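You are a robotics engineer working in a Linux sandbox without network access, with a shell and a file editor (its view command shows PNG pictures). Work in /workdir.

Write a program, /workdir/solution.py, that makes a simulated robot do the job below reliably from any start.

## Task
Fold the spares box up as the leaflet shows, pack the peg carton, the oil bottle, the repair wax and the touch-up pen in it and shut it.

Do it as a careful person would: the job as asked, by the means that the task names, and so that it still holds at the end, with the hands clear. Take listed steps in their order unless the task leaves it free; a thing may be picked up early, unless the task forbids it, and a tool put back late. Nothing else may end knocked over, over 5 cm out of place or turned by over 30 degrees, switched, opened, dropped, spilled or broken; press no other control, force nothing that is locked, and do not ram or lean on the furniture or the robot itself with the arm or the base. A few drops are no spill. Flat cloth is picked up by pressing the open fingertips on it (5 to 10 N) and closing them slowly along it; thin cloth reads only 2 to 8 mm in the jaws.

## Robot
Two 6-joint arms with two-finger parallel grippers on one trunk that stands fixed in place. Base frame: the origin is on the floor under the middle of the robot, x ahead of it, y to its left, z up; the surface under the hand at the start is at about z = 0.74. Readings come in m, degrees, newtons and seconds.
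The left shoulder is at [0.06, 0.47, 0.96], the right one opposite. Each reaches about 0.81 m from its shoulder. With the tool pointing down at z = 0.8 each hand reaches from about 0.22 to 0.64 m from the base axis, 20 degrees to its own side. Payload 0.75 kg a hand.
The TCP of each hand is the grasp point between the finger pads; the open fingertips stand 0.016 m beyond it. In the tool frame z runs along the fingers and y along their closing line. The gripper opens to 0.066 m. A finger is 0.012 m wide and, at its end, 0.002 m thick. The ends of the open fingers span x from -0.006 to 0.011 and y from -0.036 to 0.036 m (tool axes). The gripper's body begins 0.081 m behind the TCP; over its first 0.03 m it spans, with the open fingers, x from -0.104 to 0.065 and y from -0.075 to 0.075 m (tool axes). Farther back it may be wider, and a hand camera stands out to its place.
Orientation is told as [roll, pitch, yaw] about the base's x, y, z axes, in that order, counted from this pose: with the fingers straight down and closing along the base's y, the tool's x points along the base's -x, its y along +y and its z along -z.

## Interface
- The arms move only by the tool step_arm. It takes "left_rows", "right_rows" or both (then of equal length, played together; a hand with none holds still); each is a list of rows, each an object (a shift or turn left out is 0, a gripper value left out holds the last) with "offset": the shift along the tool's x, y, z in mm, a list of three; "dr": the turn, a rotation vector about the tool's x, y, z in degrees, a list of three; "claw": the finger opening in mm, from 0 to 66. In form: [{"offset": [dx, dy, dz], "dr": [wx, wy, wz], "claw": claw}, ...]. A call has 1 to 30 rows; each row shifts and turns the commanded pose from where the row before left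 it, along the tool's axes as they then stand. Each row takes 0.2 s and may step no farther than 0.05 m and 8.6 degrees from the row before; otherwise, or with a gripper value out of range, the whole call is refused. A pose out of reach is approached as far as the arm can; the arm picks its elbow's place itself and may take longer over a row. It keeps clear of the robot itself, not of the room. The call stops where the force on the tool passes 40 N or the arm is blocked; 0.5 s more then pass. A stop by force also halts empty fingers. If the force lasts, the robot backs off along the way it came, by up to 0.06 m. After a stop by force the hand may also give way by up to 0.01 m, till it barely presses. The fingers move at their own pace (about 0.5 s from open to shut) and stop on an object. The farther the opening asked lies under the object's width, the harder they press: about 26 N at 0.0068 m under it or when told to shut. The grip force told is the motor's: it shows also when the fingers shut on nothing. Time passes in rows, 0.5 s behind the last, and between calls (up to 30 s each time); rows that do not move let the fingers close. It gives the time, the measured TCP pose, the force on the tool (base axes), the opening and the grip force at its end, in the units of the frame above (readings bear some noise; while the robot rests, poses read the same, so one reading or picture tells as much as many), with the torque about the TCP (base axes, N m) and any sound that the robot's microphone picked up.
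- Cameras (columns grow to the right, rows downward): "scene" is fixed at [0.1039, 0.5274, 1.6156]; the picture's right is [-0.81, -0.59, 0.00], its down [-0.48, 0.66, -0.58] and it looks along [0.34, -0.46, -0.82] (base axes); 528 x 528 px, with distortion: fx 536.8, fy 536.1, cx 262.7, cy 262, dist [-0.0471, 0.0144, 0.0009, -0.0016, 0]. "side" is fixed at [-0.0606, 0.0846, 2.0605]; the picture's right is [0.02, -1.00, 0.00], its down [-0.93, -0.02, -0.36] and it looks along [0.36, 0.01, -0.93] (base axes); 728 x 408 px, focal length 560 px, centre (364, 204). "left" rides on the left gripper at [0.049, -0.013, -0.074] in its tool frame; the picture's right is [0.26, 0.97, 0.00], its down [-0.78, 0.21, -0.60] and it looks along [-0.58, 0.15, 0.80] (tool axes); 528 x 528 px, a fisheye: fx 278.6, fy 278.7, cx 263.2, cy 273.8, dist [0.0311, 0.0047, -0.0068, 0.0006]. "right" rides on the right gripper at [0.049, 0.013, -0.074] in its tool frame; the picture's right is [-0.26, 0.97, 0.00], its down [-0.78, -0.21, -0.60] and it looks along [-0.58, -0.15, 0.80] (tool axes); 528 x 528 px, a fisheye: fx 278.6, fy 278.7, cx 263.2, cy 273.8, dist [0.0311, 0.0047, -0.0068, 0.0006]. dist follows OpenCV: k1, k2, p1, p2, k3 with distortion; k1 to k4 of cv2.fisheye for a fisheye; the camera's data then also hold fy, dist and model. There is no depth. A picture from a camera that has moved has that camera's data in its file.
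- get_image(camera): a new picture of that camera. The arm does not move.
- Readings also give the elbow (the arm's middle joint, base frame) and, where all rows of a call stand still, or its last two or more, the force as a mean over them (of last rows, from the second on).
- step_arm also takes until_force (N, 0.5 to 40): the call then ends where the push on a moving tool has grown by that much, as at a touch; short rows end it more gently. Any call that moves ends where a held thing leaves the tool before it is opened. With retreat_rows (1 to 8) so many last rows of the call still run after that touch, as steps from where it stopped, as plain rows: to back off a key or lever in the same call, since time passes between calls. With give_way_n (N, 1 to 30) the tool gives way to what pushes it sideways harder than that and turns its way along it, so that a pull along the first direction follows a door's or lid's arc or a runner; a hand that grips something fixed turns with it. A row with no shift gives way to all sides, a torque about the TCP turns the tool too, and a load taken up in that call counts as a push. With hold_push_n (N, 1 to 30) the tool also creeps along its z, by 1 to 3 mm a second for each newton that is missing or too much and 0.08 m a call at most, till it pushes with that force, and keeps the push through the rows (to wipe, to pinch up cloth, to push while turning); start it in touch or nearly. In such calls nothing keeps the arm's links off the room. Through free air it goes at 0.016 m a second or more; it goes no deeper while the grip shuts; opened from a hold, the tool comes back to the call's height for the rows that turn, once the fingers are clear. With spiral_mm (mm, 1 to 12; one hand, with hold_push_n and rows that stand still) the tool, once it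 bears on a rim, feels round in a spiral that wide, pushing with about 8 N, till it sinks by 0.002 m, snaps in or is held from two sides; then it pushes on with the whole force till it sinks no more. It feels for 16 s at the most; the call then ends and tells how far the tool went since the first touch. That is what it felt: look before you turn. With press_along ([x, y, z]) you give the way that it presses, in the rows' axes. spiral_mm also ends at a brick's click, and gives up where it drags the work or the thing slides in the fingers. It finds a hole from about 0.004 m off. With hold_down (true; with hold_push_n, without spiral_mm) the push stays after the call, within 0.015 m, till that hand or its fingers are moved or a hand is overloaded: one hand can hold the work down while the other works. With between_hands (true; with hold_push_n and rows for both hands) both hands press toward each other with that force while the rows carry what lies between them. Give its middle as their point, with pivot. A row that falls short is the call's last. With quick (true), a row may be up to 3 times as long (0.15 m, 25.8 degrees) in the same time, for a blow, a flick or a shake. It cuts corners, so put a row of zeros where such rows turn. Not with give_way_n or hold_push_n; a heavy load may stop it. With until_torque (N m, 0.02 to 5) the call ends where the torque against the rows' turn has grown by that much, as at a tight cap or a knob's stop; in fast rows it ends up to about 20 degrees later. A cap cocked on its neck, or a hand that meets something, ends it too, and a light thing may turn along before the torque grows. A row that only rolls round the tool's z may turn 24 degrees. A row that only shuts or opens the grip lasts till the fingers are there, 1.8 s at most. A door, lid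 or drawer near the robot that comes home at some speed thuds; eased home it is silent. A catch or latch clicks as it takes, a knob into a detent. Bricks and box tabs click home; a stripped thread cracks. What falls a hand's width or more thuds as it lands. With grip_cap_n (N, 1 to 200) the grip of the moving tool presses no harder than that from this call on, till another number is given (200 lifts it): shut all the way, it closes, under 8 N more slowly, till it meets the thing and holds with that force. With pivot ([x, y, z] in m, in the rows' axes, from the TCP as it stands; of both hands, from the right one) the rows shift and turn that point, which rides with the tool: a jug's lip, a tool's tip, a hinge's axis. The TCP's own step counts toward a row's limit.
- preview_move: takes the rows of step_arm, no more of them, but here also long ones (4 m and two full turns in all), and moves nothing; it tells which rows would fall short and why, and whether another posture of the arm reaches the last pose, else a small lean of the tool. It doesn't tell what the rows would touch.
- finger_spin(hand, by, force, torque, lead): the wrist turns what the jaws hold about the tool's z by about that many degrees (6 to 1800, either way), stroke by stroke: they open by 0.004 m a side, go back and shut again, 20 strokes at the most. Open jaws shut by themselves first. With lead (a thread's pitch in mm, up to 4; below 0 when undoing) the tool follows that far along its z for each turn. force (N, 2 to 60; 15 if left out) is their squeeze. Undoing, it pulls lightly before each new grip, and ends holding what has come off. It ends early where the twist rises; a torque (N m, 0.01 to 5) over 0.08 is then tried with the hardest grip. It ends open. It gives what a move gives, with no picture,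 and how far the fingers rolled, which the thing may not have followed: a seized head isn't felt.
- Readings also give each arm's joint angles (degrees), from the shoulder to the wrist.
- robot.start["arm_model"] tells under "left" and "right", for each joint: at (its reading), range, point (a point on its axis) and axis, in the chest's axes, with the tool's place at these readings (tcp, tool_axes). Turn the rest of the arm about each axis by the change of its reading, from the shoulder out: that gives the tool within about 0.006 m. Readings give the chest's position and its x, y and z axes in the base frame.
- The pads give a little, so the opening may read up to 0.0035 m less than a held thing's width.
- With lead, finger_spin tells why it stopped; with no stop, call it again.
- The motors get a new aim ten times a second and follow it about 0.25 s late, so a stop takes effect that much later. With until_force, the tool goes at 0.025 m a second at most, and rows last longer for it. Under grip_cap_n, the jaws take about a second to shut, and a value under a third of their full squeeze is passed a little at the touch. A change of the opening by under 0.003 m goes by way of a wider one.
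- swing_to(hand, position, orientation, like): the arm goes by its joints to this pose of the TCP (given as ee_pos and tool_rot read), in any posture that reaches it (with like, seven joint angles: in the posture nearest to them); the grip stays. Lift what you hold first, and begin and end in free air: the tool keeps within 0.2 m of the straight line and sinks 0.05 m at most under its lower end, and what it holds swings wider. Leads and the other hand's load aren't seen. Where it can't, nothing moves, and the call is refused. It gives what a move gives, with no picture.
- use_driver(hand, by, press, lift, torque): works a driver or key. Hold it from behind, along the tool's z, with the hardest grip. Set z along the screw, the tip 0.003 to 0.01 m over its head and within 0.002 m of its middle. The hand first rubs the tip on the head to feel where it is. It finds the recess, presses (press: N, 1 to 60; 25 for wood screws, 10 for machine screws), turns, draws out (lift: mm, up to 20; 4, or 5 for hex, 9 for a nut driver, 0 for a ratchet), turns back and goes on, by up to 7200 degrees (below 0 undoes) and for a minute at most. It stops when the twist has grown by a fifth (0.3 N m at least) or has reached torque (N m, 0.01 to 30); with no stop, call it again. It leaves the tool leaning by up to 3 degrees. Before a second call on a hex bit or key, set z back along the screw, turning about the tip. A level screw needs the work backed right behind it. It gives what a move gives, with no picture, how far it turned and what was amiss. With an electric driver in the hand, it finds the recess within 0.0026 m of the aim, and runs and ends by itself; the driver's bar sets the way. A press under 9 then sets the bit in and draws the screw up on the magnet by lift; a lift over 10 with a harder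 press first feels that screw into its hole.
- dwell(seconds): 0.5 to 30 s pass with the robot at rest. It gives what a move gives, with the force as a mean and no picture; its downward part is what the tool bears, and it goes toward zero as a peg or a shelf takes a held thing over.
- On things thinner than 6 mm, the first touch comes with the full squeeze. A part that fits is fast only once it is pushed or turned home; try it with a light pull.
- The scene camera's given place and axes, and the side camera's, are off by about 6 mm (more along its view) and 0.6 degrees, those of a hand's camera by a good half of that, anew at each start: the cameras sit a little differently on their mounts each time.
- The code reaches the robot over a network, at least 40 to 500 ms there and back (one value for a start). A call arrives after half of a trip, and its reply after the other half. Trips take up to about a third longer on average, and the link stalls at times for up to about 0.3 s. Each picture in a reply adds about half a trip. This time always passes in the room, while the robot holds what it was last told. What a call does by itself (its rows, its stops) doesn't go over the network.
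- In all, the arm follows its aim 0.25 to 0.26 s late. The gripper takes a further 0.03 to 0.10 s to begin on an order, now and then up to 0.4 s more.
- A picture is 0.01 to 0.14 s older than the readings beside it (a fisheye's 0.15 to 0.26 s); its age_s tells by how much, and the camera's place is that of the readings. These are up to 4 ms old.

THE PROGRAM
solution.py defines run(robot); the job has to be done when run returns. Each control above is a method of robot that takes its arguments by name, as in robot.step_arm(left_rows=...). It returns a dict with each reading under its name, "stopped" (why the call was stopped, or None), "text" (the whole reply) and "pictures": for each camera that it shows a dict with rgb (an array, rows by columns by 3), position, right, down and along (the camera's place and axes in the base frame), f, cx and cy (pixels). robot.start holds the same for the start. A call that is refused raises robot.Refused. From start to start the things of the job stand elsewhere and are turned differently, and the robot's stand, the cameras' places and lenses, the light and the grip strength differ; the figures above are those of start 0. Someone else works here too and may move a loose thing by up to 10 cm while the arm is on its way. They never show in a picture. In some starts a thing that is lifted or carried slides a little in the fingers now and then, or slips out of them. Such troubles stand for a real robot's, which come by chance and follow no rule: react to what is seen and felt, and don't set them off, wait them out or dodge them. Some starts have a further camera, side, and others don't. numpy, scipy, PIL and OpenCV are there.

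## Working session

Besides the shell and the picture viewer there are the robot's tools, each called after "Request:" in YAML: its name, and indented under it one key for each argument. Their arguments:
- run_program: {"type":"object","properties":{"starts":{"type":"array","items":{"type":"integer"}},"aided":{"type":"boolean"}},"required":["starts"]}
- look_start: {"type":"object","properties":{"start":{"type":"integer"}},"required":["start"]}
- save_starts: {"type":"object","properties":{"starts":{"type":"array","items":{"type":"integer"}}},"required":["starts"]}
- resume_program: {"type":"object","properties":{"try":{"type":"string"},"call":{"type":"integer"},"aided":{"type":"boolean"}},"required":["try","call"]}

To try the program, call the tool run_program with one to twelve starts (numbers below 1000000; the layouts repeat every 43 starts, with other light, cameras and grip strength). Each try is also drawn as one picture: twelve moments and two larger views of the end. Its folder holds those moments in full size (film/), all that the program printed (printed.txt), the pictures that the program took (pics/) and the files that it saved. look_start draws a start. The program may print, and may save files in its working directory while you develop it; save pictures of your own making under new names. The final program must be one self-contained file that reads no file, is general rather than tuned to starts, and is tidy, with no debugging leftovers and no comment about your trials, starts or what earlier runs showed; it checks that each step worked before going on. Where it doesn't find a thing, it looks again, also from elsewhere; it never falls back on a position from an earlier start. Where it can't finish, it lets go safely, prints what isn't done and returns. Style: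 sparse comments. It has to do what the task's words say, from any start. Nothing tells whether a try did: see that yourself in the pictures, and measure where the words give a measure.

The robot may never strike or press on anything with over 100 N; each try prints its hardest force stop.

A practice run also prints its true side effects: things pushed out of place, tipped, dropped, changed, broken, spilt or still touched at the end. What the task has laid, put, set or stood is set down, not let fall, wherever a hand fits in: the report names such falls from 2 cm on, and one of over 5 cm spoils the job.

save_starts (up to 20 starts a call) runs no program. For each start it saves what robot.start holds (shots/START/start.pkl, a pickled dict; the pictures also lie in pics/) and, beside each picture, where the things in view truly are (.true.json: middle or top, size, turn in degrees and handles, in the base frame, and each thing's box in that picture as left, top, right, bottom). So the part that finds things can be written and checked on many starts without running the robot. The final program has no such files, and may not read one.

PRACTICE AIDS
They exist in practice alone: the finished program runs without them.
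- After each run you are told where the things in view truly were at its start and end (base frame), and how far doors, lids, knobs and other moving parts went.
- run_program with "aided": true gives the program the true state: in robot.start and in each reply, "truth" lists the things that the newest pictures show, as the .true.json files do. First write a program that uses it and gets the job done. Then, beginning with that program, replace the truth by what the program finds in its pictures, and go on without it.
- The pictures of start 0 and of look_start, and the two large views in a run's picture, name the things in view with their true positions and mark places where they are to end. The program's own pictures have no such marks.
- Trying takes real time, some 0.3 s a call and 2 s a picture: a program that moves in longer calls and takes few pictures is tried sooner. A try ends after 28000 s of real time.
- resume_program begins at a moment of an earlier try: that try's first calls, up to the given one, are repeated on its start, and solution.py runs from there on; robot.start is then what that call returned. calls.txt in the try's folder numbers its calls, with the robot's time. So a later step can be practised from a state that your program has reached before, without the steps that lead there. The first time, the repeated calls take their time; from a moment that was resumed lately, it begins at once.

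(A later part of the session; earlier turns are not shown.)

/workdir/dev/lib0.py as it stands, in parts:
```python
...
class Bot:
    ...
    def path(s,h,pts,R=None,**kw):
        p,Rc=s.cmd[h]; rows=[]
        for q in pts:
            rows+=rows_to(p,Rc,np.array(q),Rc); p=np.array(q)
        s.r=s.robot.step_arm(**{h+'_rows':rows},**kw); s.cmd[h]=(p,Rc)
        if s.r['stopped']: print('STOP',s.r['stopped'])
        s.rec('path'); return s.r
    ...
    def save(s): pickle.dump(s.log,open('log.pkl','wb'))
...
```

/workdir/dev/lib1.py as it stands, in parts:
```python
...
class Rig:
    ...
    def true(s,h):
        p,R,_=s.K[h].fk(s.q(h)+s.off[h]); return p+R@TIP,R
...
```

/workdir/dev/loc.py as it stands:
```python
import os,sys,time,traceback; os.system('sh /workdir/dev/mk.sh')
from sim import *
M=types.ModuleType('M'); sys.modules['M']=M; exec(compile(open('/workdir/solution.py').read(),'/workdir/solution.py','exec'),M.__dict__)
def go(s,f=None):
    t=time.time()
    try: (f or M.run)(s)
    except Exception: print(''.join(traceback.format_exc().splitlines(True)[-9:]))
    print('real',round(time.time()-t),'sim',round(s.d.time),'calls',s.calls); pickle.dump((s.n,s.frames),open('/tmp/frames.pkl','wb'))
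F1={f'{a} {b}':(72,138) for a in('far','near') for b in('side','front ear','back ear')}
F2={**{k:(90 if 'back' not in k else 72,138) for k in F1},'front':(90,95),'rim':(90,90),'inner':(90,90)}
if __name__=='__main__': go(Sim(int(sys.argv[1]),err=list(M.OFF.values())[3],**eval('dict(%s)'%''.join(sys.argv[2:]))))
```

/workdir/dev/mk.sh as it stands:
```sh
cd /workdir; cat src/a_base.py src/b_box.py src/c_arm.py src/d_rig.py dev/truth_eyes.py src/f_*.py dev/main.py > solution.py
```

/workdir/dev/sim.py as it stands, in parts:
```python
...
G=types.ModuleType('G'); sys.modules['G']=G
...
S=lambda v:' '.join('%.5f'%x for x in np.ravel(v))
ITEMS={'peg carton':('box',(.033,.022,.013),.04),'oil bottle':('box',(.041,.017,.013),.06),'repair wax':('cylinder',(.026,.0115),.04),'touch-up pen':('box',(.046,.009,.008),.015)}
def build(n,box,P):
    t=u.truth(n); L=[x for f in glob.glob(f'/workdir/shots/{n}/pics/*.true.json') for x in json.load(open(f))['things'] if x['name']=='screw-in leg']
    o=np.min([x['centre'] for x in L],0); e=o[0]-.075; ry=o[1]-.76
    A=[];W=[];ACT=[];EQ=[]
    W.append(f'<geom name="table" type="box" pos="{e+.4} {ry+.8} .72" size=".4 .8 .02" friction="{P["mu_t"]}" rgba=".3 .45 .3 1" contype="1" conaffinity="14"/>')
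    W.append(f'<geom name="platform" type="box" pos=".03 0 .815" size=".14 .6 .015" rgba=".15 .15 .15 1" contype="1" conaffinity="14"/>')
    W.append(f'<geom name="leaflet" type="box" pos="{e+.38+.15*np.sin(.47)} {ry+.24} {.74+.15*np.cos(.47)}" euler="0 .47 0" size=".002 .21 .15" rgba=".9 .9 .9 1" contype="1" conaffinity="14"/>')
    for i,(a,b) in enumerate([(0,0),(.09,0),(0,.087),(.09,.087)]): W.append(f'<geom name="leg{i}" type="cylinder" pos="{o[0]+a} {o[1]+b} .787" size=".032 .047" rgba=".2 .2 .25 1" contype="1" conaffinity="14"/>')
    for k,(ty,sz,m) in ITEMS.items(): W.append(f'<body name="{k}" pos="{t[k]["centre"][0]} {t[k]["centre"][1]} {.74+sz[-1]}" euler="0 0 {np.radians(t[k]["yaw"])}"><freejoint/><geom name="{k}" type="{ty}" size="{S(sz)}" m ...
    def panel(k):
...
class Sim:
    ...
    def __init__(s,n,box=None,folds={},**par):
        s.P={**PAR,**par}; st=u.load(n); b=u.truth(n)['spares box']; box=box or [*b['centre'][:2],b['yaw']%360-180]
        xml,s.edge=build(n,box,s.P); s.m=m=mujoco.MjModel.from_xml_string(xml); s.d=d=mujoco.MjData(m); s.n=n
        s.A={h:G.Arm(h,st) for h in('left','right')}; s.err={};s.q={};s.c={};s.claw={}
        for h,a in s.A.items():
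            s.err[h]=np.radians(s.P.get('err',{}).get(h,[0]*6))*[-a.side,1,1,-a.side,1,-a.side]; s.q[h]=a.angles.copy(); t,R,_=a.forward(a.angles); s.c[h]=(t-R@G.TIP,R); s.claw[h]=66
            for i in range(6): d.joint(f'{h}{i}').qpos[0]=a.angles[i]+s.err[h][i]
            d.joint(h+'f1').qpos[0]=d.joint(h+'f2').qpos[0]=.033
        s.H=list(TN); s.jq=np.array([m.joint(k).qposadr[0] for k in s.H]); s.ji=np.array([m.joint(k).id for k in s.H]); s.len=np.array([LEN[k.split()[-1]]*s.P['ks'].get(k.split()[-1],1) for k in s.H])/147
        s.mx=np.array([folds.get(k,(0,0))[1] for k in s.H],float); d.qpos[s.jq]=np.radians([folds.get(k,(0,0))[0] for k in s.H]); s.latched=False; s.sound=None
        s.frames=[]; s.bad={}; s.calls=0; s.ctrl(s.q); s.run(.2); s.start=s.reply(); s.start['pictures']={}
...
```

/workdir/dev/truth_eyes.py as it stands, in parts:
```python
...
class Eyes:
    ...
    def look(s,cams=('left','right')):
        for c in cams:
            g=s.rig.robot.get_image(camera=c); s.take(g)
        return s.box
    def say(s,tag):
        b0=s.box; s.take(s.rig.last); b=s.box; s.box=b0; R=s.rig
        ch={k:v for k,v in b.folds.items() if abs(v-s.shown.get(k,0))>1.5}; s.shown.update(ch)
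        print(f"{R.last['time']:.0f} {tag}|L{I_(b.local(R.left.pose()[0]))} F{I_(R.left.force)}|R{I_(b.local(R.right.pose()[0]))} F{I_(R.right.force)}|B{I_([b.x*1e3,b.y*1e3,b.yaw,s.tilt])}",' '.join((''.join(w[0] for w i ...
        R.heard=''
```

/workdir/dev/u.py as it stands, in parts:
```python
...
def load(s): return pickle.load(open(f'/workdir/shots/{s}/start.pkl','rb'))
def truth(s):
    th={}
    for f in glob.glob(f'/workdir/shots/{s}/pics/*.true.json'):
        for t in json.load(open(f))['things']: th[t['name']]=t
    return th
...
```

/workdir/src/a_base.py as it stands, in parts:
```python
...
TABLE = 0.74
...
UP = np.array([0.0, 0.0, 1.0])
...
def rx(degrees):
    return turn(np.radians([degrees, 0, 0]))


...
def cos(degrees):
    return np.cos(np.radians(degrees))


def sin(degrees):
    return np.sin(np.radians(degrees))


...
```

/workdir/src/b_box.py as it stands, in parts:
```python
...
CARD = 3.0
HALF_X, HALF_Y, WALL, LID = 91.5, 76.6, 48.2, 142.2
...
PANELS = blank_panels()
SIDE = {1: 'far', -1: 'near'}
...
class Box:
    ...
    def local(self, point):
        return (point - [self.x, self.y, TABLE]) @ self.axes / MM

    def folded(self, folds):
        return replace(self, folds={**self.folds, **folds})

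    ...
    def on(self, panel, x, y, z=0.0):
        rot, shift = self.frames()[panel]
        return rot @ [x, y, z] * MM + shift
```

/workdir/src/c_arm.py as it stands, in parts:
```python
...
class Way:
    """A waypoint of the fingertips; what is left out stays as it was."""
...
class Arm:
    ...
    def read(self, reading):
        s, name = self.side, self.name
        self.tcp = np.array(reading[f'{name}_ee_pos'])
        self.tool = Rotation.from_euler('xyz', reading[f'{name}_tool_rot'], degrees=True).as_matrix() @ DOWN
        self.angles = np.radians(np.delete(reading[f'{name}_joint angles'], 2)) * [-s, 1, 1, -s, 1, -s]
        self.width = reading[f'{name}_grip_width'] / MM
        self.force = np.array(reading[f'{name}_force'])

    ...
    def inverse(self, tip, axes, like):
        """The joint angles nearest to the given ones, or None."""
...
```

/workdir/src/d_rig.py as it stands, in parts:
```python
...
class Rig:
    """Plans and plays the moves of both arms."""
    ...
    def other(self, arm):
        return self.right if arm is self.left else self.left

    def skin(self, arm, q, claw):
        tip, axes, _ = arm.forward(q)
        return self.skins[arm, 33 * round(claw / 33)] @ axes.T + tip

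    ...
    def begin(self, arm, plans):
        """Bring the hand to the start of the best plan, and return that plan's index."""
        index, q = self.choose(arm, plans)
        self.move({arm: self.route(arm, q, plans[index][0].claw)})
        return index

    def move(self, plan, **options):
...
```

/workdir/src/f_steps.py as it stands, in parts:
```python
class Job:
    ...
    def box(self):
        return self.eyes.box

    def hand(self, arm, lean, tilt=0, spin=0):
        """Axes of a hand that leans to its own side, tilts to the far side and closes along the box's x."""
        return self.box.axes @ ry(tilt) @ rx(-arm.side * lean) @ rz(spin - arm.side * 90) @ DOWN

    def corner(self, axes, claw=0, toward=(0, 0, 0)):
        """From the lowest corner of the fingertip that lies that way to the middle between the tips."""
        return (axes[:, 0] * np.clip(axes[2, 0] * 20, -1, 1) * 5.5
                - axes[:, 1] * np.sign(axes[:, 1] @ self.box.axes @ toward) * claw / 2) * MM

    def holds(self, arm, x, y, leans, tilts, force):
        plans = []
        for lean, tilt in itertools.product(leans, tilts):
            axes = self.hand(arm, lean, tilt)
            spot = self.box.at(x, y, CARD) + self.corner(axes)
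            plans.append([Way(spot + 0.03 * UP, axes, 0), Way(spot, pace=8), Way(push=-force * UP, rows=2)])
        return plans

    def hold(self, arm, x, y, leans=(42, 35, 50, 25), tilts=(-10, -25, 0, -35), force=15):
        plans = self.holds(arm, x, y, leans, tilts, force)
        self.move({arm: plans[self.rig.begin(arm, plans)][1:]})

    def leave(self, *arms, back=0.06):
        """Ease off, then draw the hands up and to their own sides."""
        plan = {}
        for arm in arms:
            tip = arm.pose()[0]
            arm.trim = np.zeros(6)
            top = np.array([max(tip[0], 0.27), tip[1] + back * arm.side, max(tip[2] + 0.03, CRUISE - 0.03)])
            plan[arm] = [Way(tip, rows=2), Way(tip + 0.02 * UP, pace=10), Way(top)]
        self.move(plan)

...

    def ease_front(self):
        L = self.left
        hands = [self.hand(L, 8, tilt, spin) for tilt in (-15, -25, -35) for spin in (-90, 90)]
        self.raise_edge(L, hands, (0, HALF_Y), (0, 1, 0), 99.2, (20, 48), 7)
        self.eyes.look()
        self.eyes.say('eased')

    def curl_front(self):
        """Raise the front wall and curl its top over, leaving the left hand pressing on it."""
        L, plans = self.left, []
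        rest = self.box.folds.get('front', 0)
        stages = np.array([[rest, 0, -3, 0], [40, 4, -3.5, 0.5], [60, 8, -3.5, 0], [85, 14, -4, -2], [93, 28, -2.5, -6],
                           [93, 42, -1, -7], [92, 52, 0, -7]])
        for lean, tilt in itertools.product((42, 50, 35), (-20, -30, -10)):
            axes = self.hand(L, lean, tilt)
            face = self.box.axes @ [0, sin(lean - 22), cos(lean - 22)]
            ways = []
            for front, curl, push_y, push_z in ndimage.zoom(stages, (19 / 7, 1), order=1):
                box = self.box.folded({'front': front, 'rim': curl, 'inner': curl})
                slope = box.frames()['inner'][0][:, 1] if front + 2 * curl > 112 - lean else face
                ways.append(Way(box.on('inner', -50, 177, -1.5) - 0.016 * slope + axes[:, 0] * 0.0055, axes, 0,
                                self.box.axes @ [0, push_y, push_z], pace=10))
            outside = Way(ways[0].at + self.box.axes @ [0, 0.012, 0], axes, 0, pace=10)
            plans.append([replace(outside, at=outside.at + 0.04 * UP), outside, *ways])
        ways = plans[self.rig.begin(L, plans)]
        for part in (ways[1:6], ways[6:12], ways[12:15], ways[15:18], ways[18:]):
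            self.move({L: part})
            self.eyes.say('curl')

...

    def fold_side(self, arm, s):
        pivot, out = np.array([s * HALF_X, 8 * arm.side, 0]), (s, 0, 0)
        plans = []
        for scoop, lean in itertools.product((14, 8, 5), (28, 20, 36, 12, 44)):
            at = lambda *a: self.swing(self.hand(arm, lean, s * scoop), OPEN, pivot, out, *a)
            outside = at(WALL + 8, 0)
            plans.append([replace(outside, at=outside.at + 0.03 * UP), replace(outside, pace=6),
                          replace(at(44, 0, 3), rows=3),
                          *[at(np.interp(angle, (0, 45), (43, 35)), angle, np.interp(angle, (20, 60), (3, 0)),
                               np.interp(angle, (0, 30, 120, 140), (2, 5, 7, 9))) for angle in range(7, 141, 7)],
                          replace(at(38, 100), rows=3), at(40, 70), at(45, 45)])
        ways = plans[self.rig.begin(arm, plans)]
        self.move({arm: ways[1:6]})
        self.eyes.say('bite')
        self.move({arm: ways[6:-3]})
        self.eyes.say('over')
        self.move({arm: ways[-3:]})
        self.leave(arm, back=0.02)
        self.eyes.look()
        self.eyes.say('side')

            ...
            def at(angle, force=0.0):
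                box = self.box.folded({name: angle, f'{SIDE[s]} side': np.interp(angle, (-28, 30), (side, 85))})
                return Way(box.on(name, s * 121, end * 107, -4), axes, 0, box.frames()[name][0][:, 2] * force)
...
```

View /workdir/v/a.png

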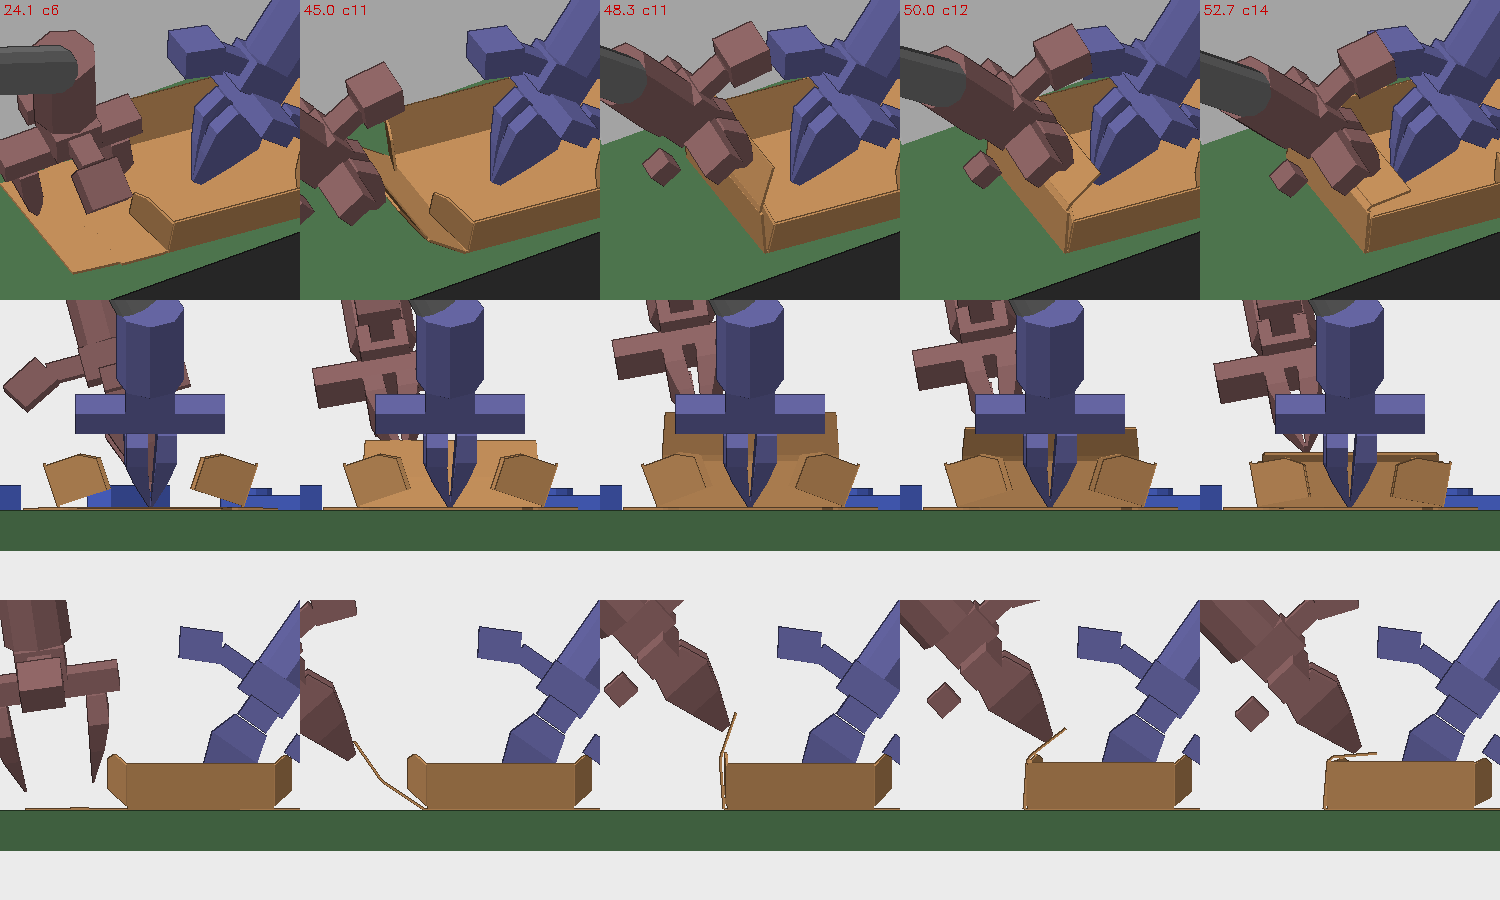

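```bash
cd /workdir/dev; cat > lay.py <<'E'
from u import *
import sys
sys.path.insert(0,'.')
from sim import G
ims=[]
for n in range(20):
    im=np.full((250,380,3),255,np.uint8); S=350
    P=lambda x,y:(int((0.45-y)*S),int((0.82-x)*S))
    T=[x for f in glob.glob(f'/workdir/shots/{n}/pics/*.true.json') for x in json.load(open(f))['things']]
    L=[x for x in T if x['name']=='screw-in leg']; o=np.min([x['centre'] for x in L],0); e=o[0]-.075; ry=o[1]-.76
    cv2.rectangle(im,P(e,.5),P(.9,ry),(200,230,200),-1)
    t=truth(n); b=t['spares box']; B=G.Box(*b['centre'][:2],b['yaw']%360-180,{})
    for k,(_,_,_,poly) in G.PANELS.items(): cv2.fillPoly(im,[np.array([P(*B.on(k,*p)[:2]) for p in poly])],(190,150,100))
    B=G.Box(max(.397,e+.155),-.11,0,{})
    for k,(_,_,_,poly) in G.PANELS.items(): cv2.polylines(im,[np.array([P(*B.on(k,*p)[:2]) for p in poly])],True,(120,120,120))
    for x in T:
        if x['name'].startswith('spares box') and 'leaflet' not in x['name'] or 'size' not in x or 'centre' not in x: continue
        c=x['centre'];s=x['size'];a=np.radians(x.get('yaw',0) or 0)
        pts=[P(c[0]+i*s[0]/2*np.cos(a)-j*s[1]/2*np.sin(a),c[1]+i*s[0]/2*np.sin(a)+j*s[1]/2*np.cos(a)) for i,j in((1,1),(1,-1),(-1,-1),(-1,1))]
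        cv2.polylines(im,[np.array(pts)],True,(255,0,0) if x['name'] in('peg carton','oil bottle','repair wax','touch-up pen') else (0,0,0))
    cv2.putText(im,f'{n} e{e:.3f} y{o[1]:.3f}',(200,14),0,.45,(0,0,200),1); ims.append(im)
Image.fromarray(np.vstack([np.hstack(ims[i:i+4]) for i in range(0,20,4)])).save('/workdir/v/a.png')
print(sorted({x['name'] for x in T}))
E
python3 lay.py
```

```text
['oil bottle', 'orange locking pin', 'peg carton', 'repair wax', 'screw-in leg', 'spares box', 'spares box back wall', 'spares box inside', 'spares box right back ear', 'spares box right side', 'touch-up pen']
```

View /workdir/v/a.png

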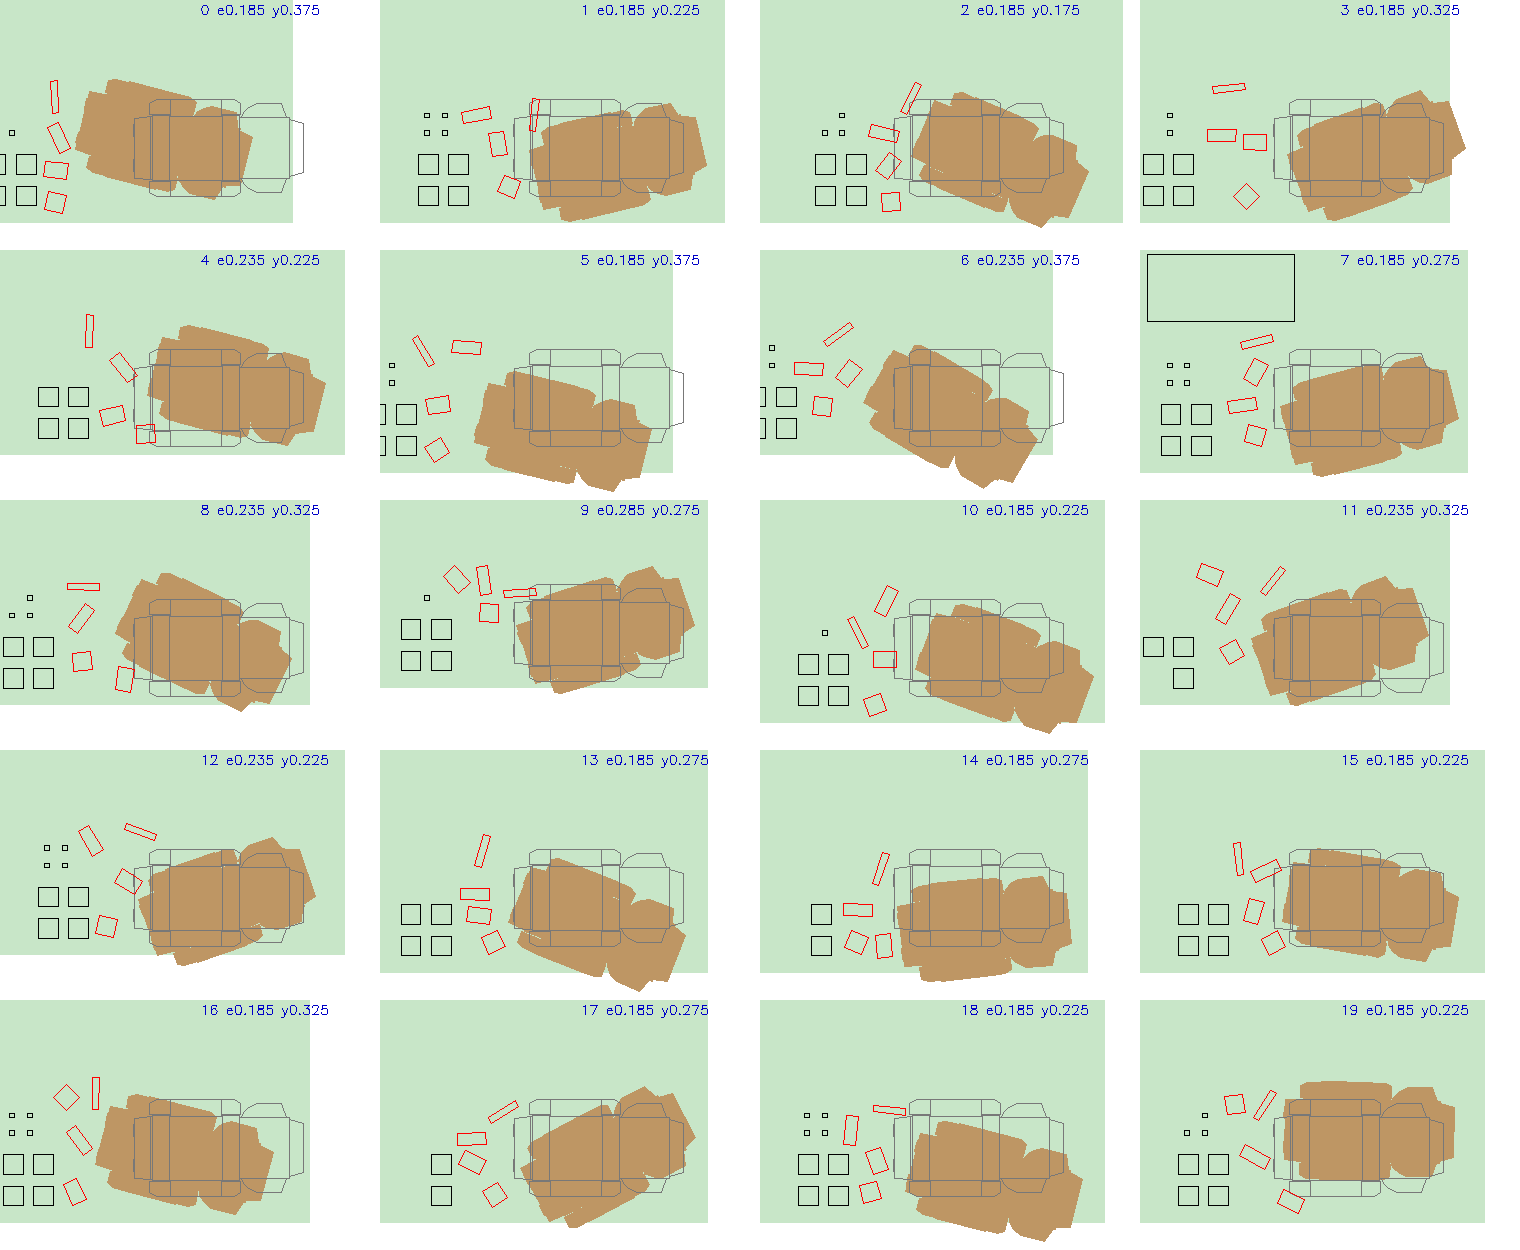

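```bash
cd /workdir; python3 - <<'E'
s=open('src/f_steps.py').read()
a=s.index('    def curl_front'); b=s.index('    def fold_side')
new='''    def roll_front(self):
        """Raise the front wall, roll its top over with one finger and squeeze the tabs home."""
        L, plans = self.left, []
        edge = self.box.local(self.box.on('inner', 0, 176, -1.5))
        #         y of the inner fingertip, z, opening, lean, push along y and z
        stages = [(edge[1] + 14, 45, 0, 30, 0, 0), (edge[1] + 12, max(edge[2] - 16, 4), 0, 30, 0, 0),
                  (edge[1] - 6, max(edge[2] - 12, 7), 0, 30, -2, 0), (158, 32, 0, 30, -2, 1), (135, 60, 0, 28, -3, 1.5),
                  (105, 78, 20, 22, -3, 1), (80, 84, 46, 14, -3.5, 0), (62, 82, 46, 10, -4.5, -2.5),
                  (50, 74, 46, 8, -4, -5), (43, 62, 46, 6, -2, -8), (42, 50, 46, 4, -1, -11), (45, 38, 44, 3, 0, -12),
                  (50, 29, 29, 2, 0, -11), (57, 22, 21, 2, -1, -9), (64, 18, 14, 2, -1, -6), (70, 17, 6, 2, -1, -4)]
        for tilt, spin in itertools.product((-20, -28, -12, -34), (-90, 90)):
            ways = []
            for y, z, claw, lean, *push in stages:
                axes = self.hand(L, lean, tilt, spin)
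                ways.append(Way(self.box.at(-8, y, z) + self.corner(axes, claw, (0, -1, 0)), axes, claw,
                                self.box.axes @ [0, *push], rows=3, pace=10))
            plans.append(ways)
        ways = plans[self.rig.begin(L, plans)]
        for a, b in ((1, 4), (4, 7), (7, 9), (9, 11), (11, 12), (12, 13), (13, 14), (14, 15), (15, 16)):
            self.move({L: ways[a:b]})
            self.eyes.say(f'roll {L.width:.1f}')
        self.move({L: [Way(claw=0, rows=3)]})
        self.eyes.say(f'squeeze {L.width:.1f}')
        self.move({L: [Way(claw=30, rows=2)]})
        self.eyes.say('open')
        self.leave(L, back=0)

'''
open('src/f_steps.py','w').write(s[:a]+new+s[b:])
E
cat > dev/main.py <<'E'
def run(robot):
    j=Job(robot); j.eyes.look(); L,R=j.left,j.right
    j.hold(R,10,-20,leans=(42,35,25),tilts=(10,0,-10)); j.eyes.look()
    j.ease_front()
    if j.box.folds['front']<3: return
    j.roll_front(); j.leave(R); j.eyes.look(); j.eyes.say('end')
E
C=1 python3 dev/loc.py 16 "box=(.399,-.109,-7),folds=F1"
```

```text
24 up|L3,137,39 F0,8,0|R10,-15,7 F0,-3,15|B399,-110,-7,0 front11 rim8 inner8 fs72 ffe72 fbe72 ns72 nfe72 nbe72  base/Rf2:14 inner/Lf2:6
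35 eased|L-3,211,109 F2,-2,-2|R9,-13,7 F0,-2,14|B399,-110,-7,0 rim2 inner0  base/Rf2:13
48 roll -0.3|L-3,166,32 F-2,7,1|R8,-11,7 F0,-2,14|B400,-111,-8,0 front21 rim8 inner5  base/Rf2:14 inner/Lf2:4
51 roll 45.5|L-2,105,81 F0,5,2|R8,-11,7 F0,-2,14|B400,-111,-8,0 front77 rim17 inner10 fs69 ffe84 ns69 nfe84  base/Rf2:14 front/far front ear:0 front/near front ear:0 inner/Lf2:4
53 roll 45.5|L-3,75,73 F0,5,6|R8,-11,7 F0,-2,14|B400,-112,-8,0 front89 rim31 inner23 fs73 ffe97 ns73 nfe97  base/Rf2:14 inner/far front ear:1 inner/near front ear:1 inner/Lf2:7
55 roll 46.1|L-3,69,47 F0,1,10|R8,-10,7 F0,-1,14|B400,-112,-8,0 front84 rim62 inner46 fs85 ffe89 ns85 nfe89  base/Rf2:13 front/far front ear:1 front/near front ear:1 inner/far front ear:2 inner/near front ear:2 inner/Lf2:9
57 roll 44.4|L-4,69,37 F1,-1,11|R7,-10,7 F0,-1,14|B400,-112,-8,0 rim67 inner58 fs87 ns87  base/Rf2:13 front/far front ear:2 front/near front ear:2 inner/far front ear:3 inner/near front ear:3 inner/Lf2:9
59 roll 30.4|L-5,64,31 F-2,3,13|R8,-11,7 F1,-1,14|B399,-110,-8,0 front87 rim73 inner65  base/Rf2:13 front/far front ear:2 front/near front ear:2 front/Lf1:5 inner/far front ear:3 inner/near front ear:3 inner/Lf2:9
60 roll 23.6|L-4,67,27 F-3,5,14|R7,-11,7 F1,-1,14|B399,-110,-8,0 rim75 inner76  base/Rf2:13 front/far front ear:2 front/near front ear:2 front/Lf1:10 rim/far front ear:1 rim/near front ear:1 inner/far front ear:3 inner/near front ear:3 inner/Lf2:10
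62 roll 17.1|L-3,70,25 F-2,4,11|R7,-11,7 F1,-1,14|B399,-110,-8,0 rim78 inner86  base/Rf2:13 front/far front ear:2 front/near front ear:2 front/Lf1:12 rim/far front ear:2 rim/near front ear:2 inner/far front ear:3 inner/near front ear:3 inner/Lf2:11
64 roll 9.0|L-3,74,22 F-1,3,8|R7,-11,7 F1,-1,14|B400,-110,-8,0 front90 rim90 inner90 fs89 ns89 a click base/Rf2:13 front/far front ear:1 front/near front ear:1 front/Lf1:11 rim/far front ear:2 rim/near front ear:2 inner/far front ear:3 inner/near front ear:3 inner/Lf2:10
65 squeeze 8.5|L-3,74,22 F-1,2,3|R7,-11,7 F0,-1,14|B400,-110,-8,0   base/Rf2:13 front/far front ear:1 front/near front ear:1 front/Lf1:26 rim/far front ear:2 rim/near front ear:2 inner/far front ear:7 inner/near front ear:7 inner/Lf2:26
67 open|L-3,74,21 F-1,2,3|R7,-11,7 F0,-1,14|B400,-110,-8,0   base/Rf2:13 front/far front ear:0 front/near front ear:0 rim/far front ear:2 rim/near front ear:2
72 end|L-3,73,109 F0,0,0|R16,-70,109 F2,2,-2|B400,-110,-8,0   front/far front ear:0 front/near front ear:0 rim/far front ear:2 rim/near front ear:2
real 7 sim 73 calls 23
```

Request:
resume_program:
  try: "022_start16"
  call: 101
  aided: true

```text
start 16: the program ran to its end; ended at 265 s after 13 calls; force stops 0; side effects: spares is still touched; spares left back ear is still touched; picture: runs/023_start16/film.png
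truly, at the start (base frame, m): spares box middle [0.39, -0.015, 0.741], turned 166.0 degrees; peg carton middle [0.272, 0.236, 0.753], turned 25.0 degrees; spares box inside top [0.39, -0.017, 0.743], turned 166.0 degrees; oil bottle middle [0.418, 0.223, 0.753], turned -143.0 degrees; repair wax middle [0.542, 0.26, 0.751], turned 44.0 degrees; touch-up pen middle [0.552, 0.176, 0.748], turned 179.0 degrees; screw-in leg middle [0.35, 0.325, 0.789], turned -90.0 degrees; screw-in leg middle [0.35, 0.412, 0.789], turned -90.0 degrees; screw-in leg middle [0.26, 0.325, 0.789], turned -90.0 degrees; screw-in leg middle [0.26, 0.412, 0.789], turned -90.0 degrees; orange locking pin middle [0.44, 0.365, 0.759], turned -90.0 degrees; orange locking pin middle [0.44, 0.415, 0.759], turned -90.0 degrees; orange locking pin middle [0.49, 0.365, 0.759], turned -90.0 degrees; orange locking pin middle [0.49, 0.415, 0.759], turned -90.0 degrees; spares box right back ear middle [0.254, -0.084, 0.741], turned to 0.0 degrees (shut 90.0, open 0.0); spares box right side middle [0.278, 0.013, 0.741], turned to 0.0 degrees (shut 90.0, open 0.0)
truly, at the end (base frame, m): spares box middle [0.399, -0.109, 0.741], turned 173.0 degrees; peg carton middle [0.272, 0.236, 0.753], turned 25.0 degrees; spares box inside top [0.399, -0.11, 0.743], turned 173.0 degrees; oil bottle middle [0.418, 0.223, 0.753], turned -143.0 degrees; repair wax middle [0.542, 0.26, 0.751], turned 44.0 degrees; touch-up pen middle [0.552, 0.176, 0.748], turned 179.0 degrees; spares box back wall middle [0.388, -0.209, 0.741], turned to 0.1 degrees (shut 90.0, open 0.0); spares box left back ear middle [0.467, -0.198, 0.774], turned to 74.9 degrees (shut 90.0, open 0.0); spares box left side middle [0.5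, -0.121, 0.764], turned to 65.7 degrees (shut 90.0, open 0.0); spares box right back ear middle [0.311, -0.178, 0.775], turned to 76.6 degrees (shut 90.0, open 0.0); spares box right side middle [0.297, -0.097, 0.763], turned to 61.4 degrees (shut 90.0, open 0.0); spares box left front ear middle [0.485, -0.035, 0.775], turned to 70.1 degrees (shut 90.0, open 0.0); spares box front wall middle [0.411, -0.009, 0.742], turned to 0.4 degrees (shut 90.0, open 0.0); spares box inner wall middle [0.418, 0.045, 0.743], turned to 0.9 degrees (shut 90.0, open 0.0); spares box right front ear middle [0.331, -0.02, 0.776], turned to 76.0 degrees (shut 90.0, open 0.0); spares box wall top middle [0.415, 0.018, 0.742], turned to 0.9 degrees (shut 90.0, open 0.0)
truly, parts that move: spares box right back ear turns from 90 (shut) to 0 (open) degrees: 0 at the start, -17.6 to 146.8 on the way, 76.6 at the end; spares box right side turns from 90 (shut) to 0 (open) degrees: 0 at the start, 0 to 142.8 on the way, 61.4 at the end; spares box back wall turns from 90 (shut) to 0 (open) degrees: -0 at the start, -0 to 12.6 on the way, 0.1 at the end; spares box left side turns from 90 (shut) to 0 (open) degrees: 0 at the start, 0 to 141.3 on the way, 65.7 at the end; spares box left back ear turns from 90 (shut) to 0 (open) degrees: 0 at the start, -13.1 to 133.6 on the way, 74.9 at the end; spares box lid turns from 90 (shut) to 0 (open) degrees: 0 at the start, -0.1 to 0 on the way, -0 at the end; spares box front wall turns from 90 (shut) to 0 (open) degrees: -0 at the start, -0 to 2.4 on the way, 0.4 at the end; spares box wall top turns from 90 (shut) to 0 (open) degrees: -0 at the start, -0.1 to 0.9 on the way, 0.9 at the end
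252 up|L-17,108,49 F2,-1,-1|R10,-16,7 F0,-4,15|B400,-109,-7,0 nbe77 nfe76 ffe70 ns61 fs66 fbe75  
264 eased|L1,212,115 F2,-1,0|R11,-16,7 F0,-4,16|B399,-109,-7,0
```

View /workdir/runs/023_start16/film.png

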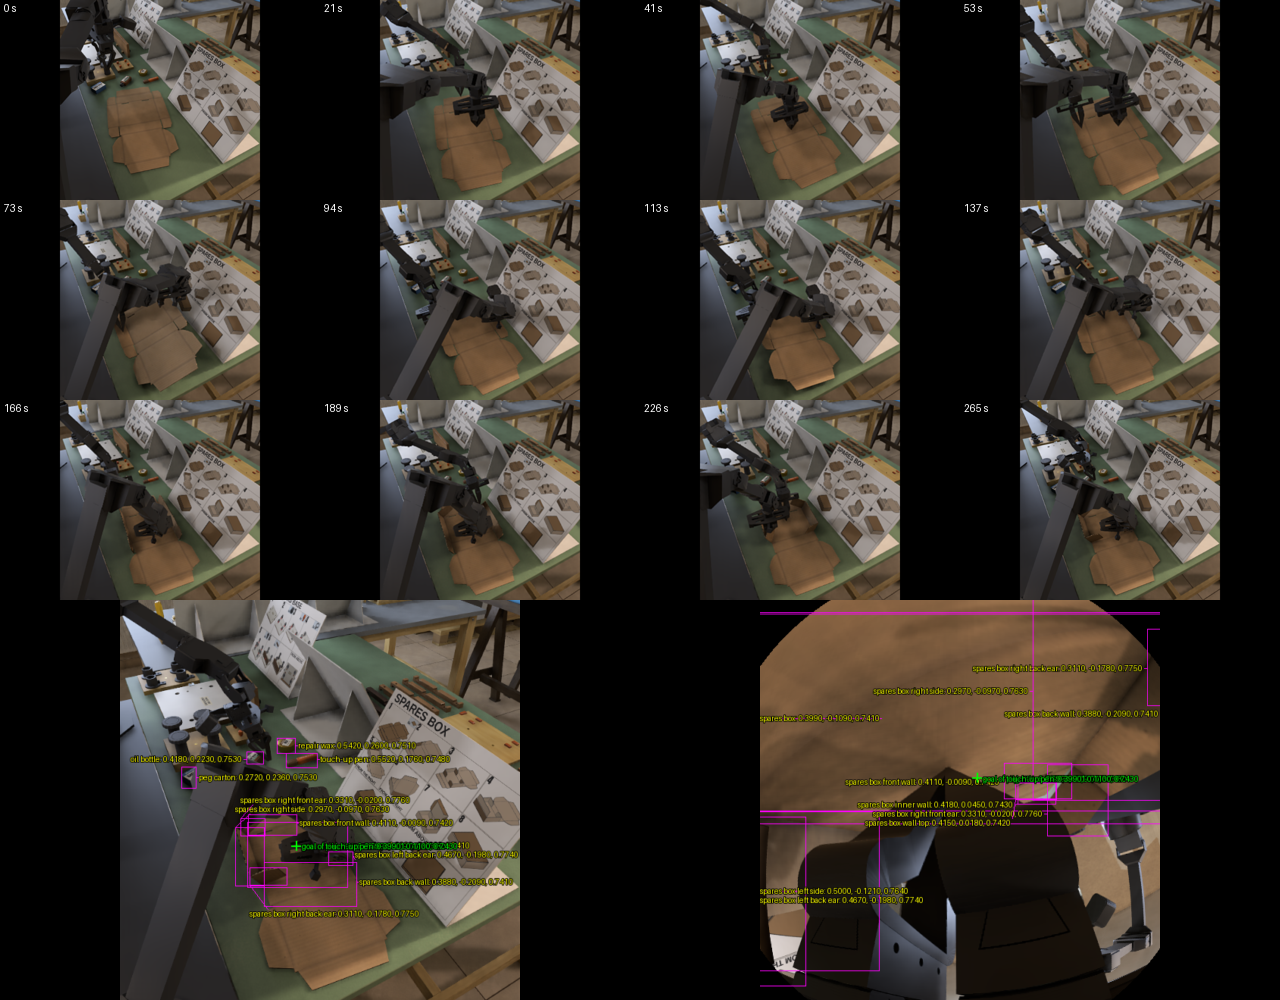

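```bash
cd /workdir; python3 - <<'E'
s=open('src/f_steps.py').read()
a=s.index('    def ease_front'); b=s.index('    def roll_front')
new='''    def ease_front(self):
        """Hold the front wall flat and tip the tray up by a side wall, so that the front crease takes a set."""
        L, R, plans = self.left, self.right, []
        self.hold(L, 0, 108)
        self.eyes.look()
        pivot = np.array([0, HALF_Y, 0])
        for s, lean, tilt in itertools.product((1, -1), (38, 30, 22), (0, -8)):
            grip = self.box.local(self.box.folded({f'{SIDE[s]} side': 88}).on(f'{SIDE[s]} side', s * 119, -12))
            loose = self.box.on(f'{SIDE[s]} side', s * 121, -12)

            def at(angle, force):
                return Way(self.box.at(*(pivot + rx(-angle) @ (grip - pivot))), self.hand(R, lean - angle, tilt), 0,
                           self.box.axes @ rx(-angle) @ UP * force, pace=10)
            axes = self.hand(R, lean, tilt)
            plans.append([Way(loose + 0.04 * UP, axes, 44), Way(loose, pace=12), replace(at(0, 0), rows=5),
                          *[at(angle, min(angle / 4, 3.5)) for angle in range(3, 40, 6)],
                          *[at(angle, 0) for angle in (30, 20, 10, 2)], Way(loose, claw=44, rows=3)])
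        self.move({R: plans[self.rig.begin(R, plans)][1:]})
        self.eyes.say('down')
        self.leave(L, R)
        self.eyes.look()
        self.eyes.say('eased')

'''
open('src/f_steps.py','w').write(s[:a]+new+s[b:])
E
cat > dev/main.py <<'E'
def run(robot):
    j=Job(robot); j.eyes.look(); L,R=j.left,j.right
    j.ease_front()
    if j.box.folds['front']<3: return
    j.hold(R,0,-15,leans=(42,35,25),tilts=(0,10,-10)); j.eyes.look()
    j.roll_front(); j.leave(R); j.eyes.look(); j.eyes.say('end')
E
C=1 python3 dev/loc.py 16 "box=(.399,-.109,-7),folds=F1" | cut -c1-170
```

```text
22 down|L-1,104,7 F0,0,16|R99,-14,30 F0,0,0|B401,-109,-6,5 front5 back-2 fs72 ffe72 fbe72 ns72 nfe72 nbe72  front/Lf2:15
25 eased|L-7,164,109 F2,-3,-2|R105,-74,110 F0,0,0|B401,-109,-6,0 front12 back0  
  File "/workdir/solution.py", line 603, in roll_front
    ways = plans[self.rig.begin(L, plans)]
                 ~~~~~~~~~~~~~~^^^^^^^^^^
  File "/workdir/solution.py", line 377, in begin
    index, q = self.choose(arm, plans)
               ~~~~~~~~~~~^^^^^^^^^^^^
  File "/workdir/solution.py", line 349, in choose
    raise Failed(f'the {arm.name} hand has no free way')
M.Failed: the left hand has no free way

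real 2 sim 31 calls 7
```

```bash
cd /workdir; sed -i 's/j.hold(R,0,-15,leans=(42,35,25)/j.hold(R,0,-35,leans=(35,42,25)/' dev/main.py
python3 dev/loc.py 16 "box=(.399,-.109,-7),folds=F1" | cut -c1-170 | tail -5
```

```text
  File "/workdir/solution.py", line 349, in choose
    raise Failed(f'the {arm.name} hand has no free way')
M.Failed: the left hand has no free way

real 2 sim 31 calls 7
```

```bash
cd /workdir; cat >> dev/truth_eyes.py <<'E'
_choose=Rig.choose
def _why(self,arm,plans,*a,**k):
    try: return _choose(self,arm,plans,*a,**k)
    except Failed:
        o=self.other(arm); T=cKDTree(self.skin(o,o.joints,o.claw))
        for i,ways in enumerate(plans[:12]):
            msg=[]
            for pitch in(9,-9):
                q=arm.inverse(ways[0].at,ways[0].axes,arm.joints*[1,1,1,0,0,1]+[0,0,0,0,pitch,0])
                if q is None: msg.append('unreach0'); continue
                n=next((n for n in range(1,len(ways)+1) if arm.path(ways[:n],q) is None),None)
                if n: msg.append(f'unreach{n-1}'); continue
                st=arm.path(ways,q); P=[self.skin(arm,a,c) for a,c,_ in st]; f=lambda v:f'{min(v)*1e3:.0f}@{np.argmin(v)*100//len(v)}%'
                msg.append('hand'+f([T.query(p)[0].min() for p in P])+' obs'+f([self.obstacles.query(p)[0].min() for p in P])+' plat'+f([np.maximum(p[:,0]-.18,p[:,2]-.84).min() for p in P])+' tab'+f([p[self.skins[arm,33*round(x[1]/33)][:,2]<-.06,2].min()-TABLE for p,x in zip(P,st)])+' bend'+f([abs(np.degrees(x[0][4]))/1e3 for x in st]))
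            print('why',i,*dict.fromkeys(msg))
        raise
Rig.choose=_why


E
python3 dev/loc.py 16 "box=(.399,-.109,-7),folds=F1" | cut -c1-170 | grep why
```

```text
why 0 unreach5
why 1 hand2@80% obs122@19% plat122@94% tab37@13% bend14@19%
why 2 unreach5
why 3 hand9@68% obs139@13% plat98@90% tab32@13% bend6@27%
why 4 unreach6
why 5 hand4@78% obs103@19% plat139@80% tab40@13% bend23@13%
why 6 unreach4
why 7 unreach4
  File "/workdir/solution.py", line 450, in _why
```

```bash
cd /workdir; python3 - <<'E'
s=open('src/f_steps.py').read()
a=s.index('    def holds'); b=s.index('    def leave')
new='''    def hold(self, arm, x, y, leans=(42, 35, 50, 25), tilts=(-10, -25, 0, -35), spins=(0,), force=15):
        plans = []
        for lean, tilt, spin in itertools.product(leans, tilts, spins):
            axes = self.hand(arm, lean, tilt, spin)
            spot = self.box.at(x, y, CARD) + self.corner(axes)
            plans.append([Way(spot + 0.03 * UP, axes, 0), Way(spot, pace=8), Way(push=-force * UP, rows=2)])
        self.move({arm: plans[self.rig.begin(arm, plans)][1:]})

'''
open('src/f_steps.py','w').write(s[:a]+new+s[b:])
E
sed -i 's/j.hold(R,0,-35,leans=(35,42,25),tilts=(0,10,-10))/j.hold(R,0,-25,leans=(38,32),tilts=(0,10,-10),spins=(-90,90))/' dev/main.py
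python3 dev/loc.py 16 "box=(.399,-.109,-7),folds=F1" | cut -c1-170 | tail -5
```

```text
58 roll 9.0|L-4,74,22 F-1,3,7|R0,-24,4 F0,-1,17|B403,-110,-7,0 front90 rim90 inner90 fs89 ns89 a click 
59 squeeze 8.5|L-4,74,22 F-1,2,3|R0,-24,4 F0,-1,17|B403,-110,-7,0   
61 open|L-4,74,22 F-1,2,3|R0,-24,4 F0,-1,17|B403,-110,-7,0   
66 end|L-4,74,109 F0,0,0|R8,-83,109 F2,2,-3|B403,-110,-7,0   
real 4 sim 67 calls 21
```

Request:
resume_program:
  try: "022_start16"
  call: 101
  aided: true

```text
start 16: the program ran to its end; ended at 297 s after 31 calls; force stops 0; side effects: none; picture: runs/024_start16/film.png
truly, at the start (base frame, m): spares box middle [0.39, -0.015, 0.741], turned 166.0 degrees; peg carton middle [0.272, 0.236, 0.753], turned 25.0 degrees; spares box inside top [0.39, -0.017, 0.743], turned 166.0 degrees; oil bottle middle [0.418, 0.223, 0.753], turned -143.0 degrees; repair wax middle [0.542, 0.26, 0.751], turned 44.0 degrees; touch-up pen middle [0.552, 0.176, 0.748], turned 179.0 degrees; screw-in leg middle [0.35, 0.325, 0.789], turned -90.0 degrees; screw-in leg middle [0.35, 0.412, 0.789], turned -90.0 degrees; screw-in leg middle [0.26, 0.325, 0.789], turned -90.0 degrees; screw-in leg middle [0.26, 0.412, 0.789], turned -90.0 degrees; orange locking pin middle [0.44, 0.365, 0.759], turned -90.0 degrees; orange locking pin middle [0.44, 0.415, 0.759], turned -90.0 degrees; orange locking pin middle [0.49, 0.365, 0.759], turned -90.0 degrees; orange locking pin middle [0.49, 0.415, 0.759], turned -90.0 degrees; spares box right back ear middle [0.254, -0.084, 0.741], turned to 0.0 degrees (shut 90.0, open 0.0); spares box right side middle [0.278, 0.013, 0.741], turned to 0.0 degrees (shut 90.0, open 0.0)
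truly, at the end (base frame, m): spares box middle [0.403, -0.112, 0.741], turned 173.0 degrees; peg carton middle [0.272, 0.236, 0.753], turned 25.0 degrees; spares box inside top [0.403, -0.114, 0.743], turned 173.0 degrees; oil bottle middle [0.418, 0.223, 0.753], turned -143.0 degrees; repair wax middle [0.542, 0.26, 0.751], turned 44.0 degrees; touch-up pen middle [0.552, 0.176, 0.748], turned 179.0 degrees; spares box inner wall middle [0.416, -0.016, 0.813], turned to 1.5 degrees (shut 90.0, open 0.0); spares box wall top middle [0.416, -0.012, 0.786], turned to 37.9 degrees (shut 90.0, open 0.0); spares box front wall middle [0.415, -0.024, 0.762], turned to 58.8 degrees (shut 90.0, open 0.0); spares box right front ear middle [0.343, -0.031, 0.773], turned to 90.4 degrees (shut 90.0, open 0.0); spares box left back ear middle [0.467, -0.204, 0.772], turned to 69.2 degrees (shut 90.0, open 0.0); spares box back wall middle [0.391, -0.212, 0.742], turned to 0.1 degrees (shut 90.0, open 0.0); spares box right back ear middle [0.321, -0.182, 0.772], turned to 76.5 degrees (shut 90.0, open 0.0); spares box left front ear middle [0.483, -0.049, 0.773], turned to 90.3 degrees (shut 90.0, open 0.0); spares box right side middle [0.306, -0.099, 0.765], turned to 73.9 degrees (shut 90.0, open 0.0); spares box lid middle [0.378, -0.307, 0.742], turned to -0.1 degrees (shut 90.0, open 0.0)
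truly, parts that move: spares box right back ear turns from 90 (shut) to 0 (open) degrees: 0 at the start, 0 to 76.6 on the way, 76.5 at the end; spares box right side turns from 90 (shut) to 0 (open) degrees: 0 at the start, 0 to 76.1 on the way, 73.9 at the end; spares box right front ear turns from 90 (shut) to 0 (open) degrees: 76 at the start, 75.5 to 153.1 on the way, 90.4 at the end; spares box left front ear turns from 90 (shut) to 0 (open) degrees: 70.1 at the start, 70.1 to 153.1 on the way, 90.3 at the end; spares box front wall turns from 90 (shut) to 0 (open) degrees: 0 at the start, -0.1 to 105.6 on the way, 58.8 at the end; spares box wall top turns from 90 (shut) to 0 (open) degrees: 0.4 at the start, 0.4 to 69.6 on the way, 37.9 at the end; spares box inner wall turns from 90 (shut) to 0 (open) degrees: 0.1 at the start, 0.1 to 12.9 on the way, 1.5 at the end; spares box back wall turns from 90 (shut) to 0 (open) degrees: -0 at the start, -1.3 to 0.2 on the way, 0.1 at the end
251 down|L-2,106,7 F2,-3,10|R101,-15,25 F1,1,0|B401,-109,-6,1 nbe77 nfe76 ffe70 ns61 fs75 fbe69  
254 eased|L-8,167,116 F1,0,0|R106,-77,108 F1,0,0|B401,-109,-6,0 front8  
271 roll 0.0|L-4,168,40 F0,9,4|R0,-25,3 F0,-1,16|B403,-111,-7,0 front20 rim6 inner5  
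274 roll 45.4|L-11,99,86 F0,1,1|R0,-26,3 F1,0,16|B403,-111,-7,0 nfe86 ffe87 front84 rim11 fs69  
276 roll 45.4|L-12,72,73 F1,3,2|R0,-26,3 F1,0,15|B403,-111,-7,0 nfe118 ffe127 front101 rim17 inner11 fs66  
278 roll 46.0|L-12,59,57 F0,0,12|R0,-26,3 F1,0,13|B403,-111,-7,0 nfe145 ffe144 front106 rim48 inner13 ns67  
280 roll 43.9|L-12,58,55 F-2,0,20|R0,-25,3 F3,0,13|B403,-112,-7,0 nfe148 ffe148 rim50 ns69 fs69  
282 roll 28.3|L-13,54,54 F-4,1,25|R0,-25,3 F2,0,12|B403,-112,-7,0 nfe151 ffe151 front104 rim57 ns72 fs72  
284 roll 21.7|L-13,51,54 F-5,4,22|R0,-25,3 F2,0,14|B403,-112,-7,0 rim60 inner11  
286 roll 14.6|L-13,50,54 F-1,-4,18|R0,-25,3 F1,1,15|B403,-112,-7,0 nfe153 ffe153 front101 rim65 inner8 ns74 fs74  
288 roll 5.9|L-12,49,54 F0,-8,18|R0,-26,3 F2,0,14|B403,-111,-7,0 rim67  
289 squeeze 0.0|L-12,49,54 F-2,-2,15|R0,-26,3 F2,0,14|B403,-111,-7,0 nfe151 ffe151 front99 rim70 inner6  
291 open|L-10,58,53 F-7,8,19|R-1,-25,3 F1,0,13|B404,-112,-7,0 rim68 ns76 fs76  
296 end|L-10,58,110 F2,-4,0|R8,-85,110 F-1,-1,0|B403,-112,-7,0 nfe90 ffe90 front59 rim38 inner2 ns74
```

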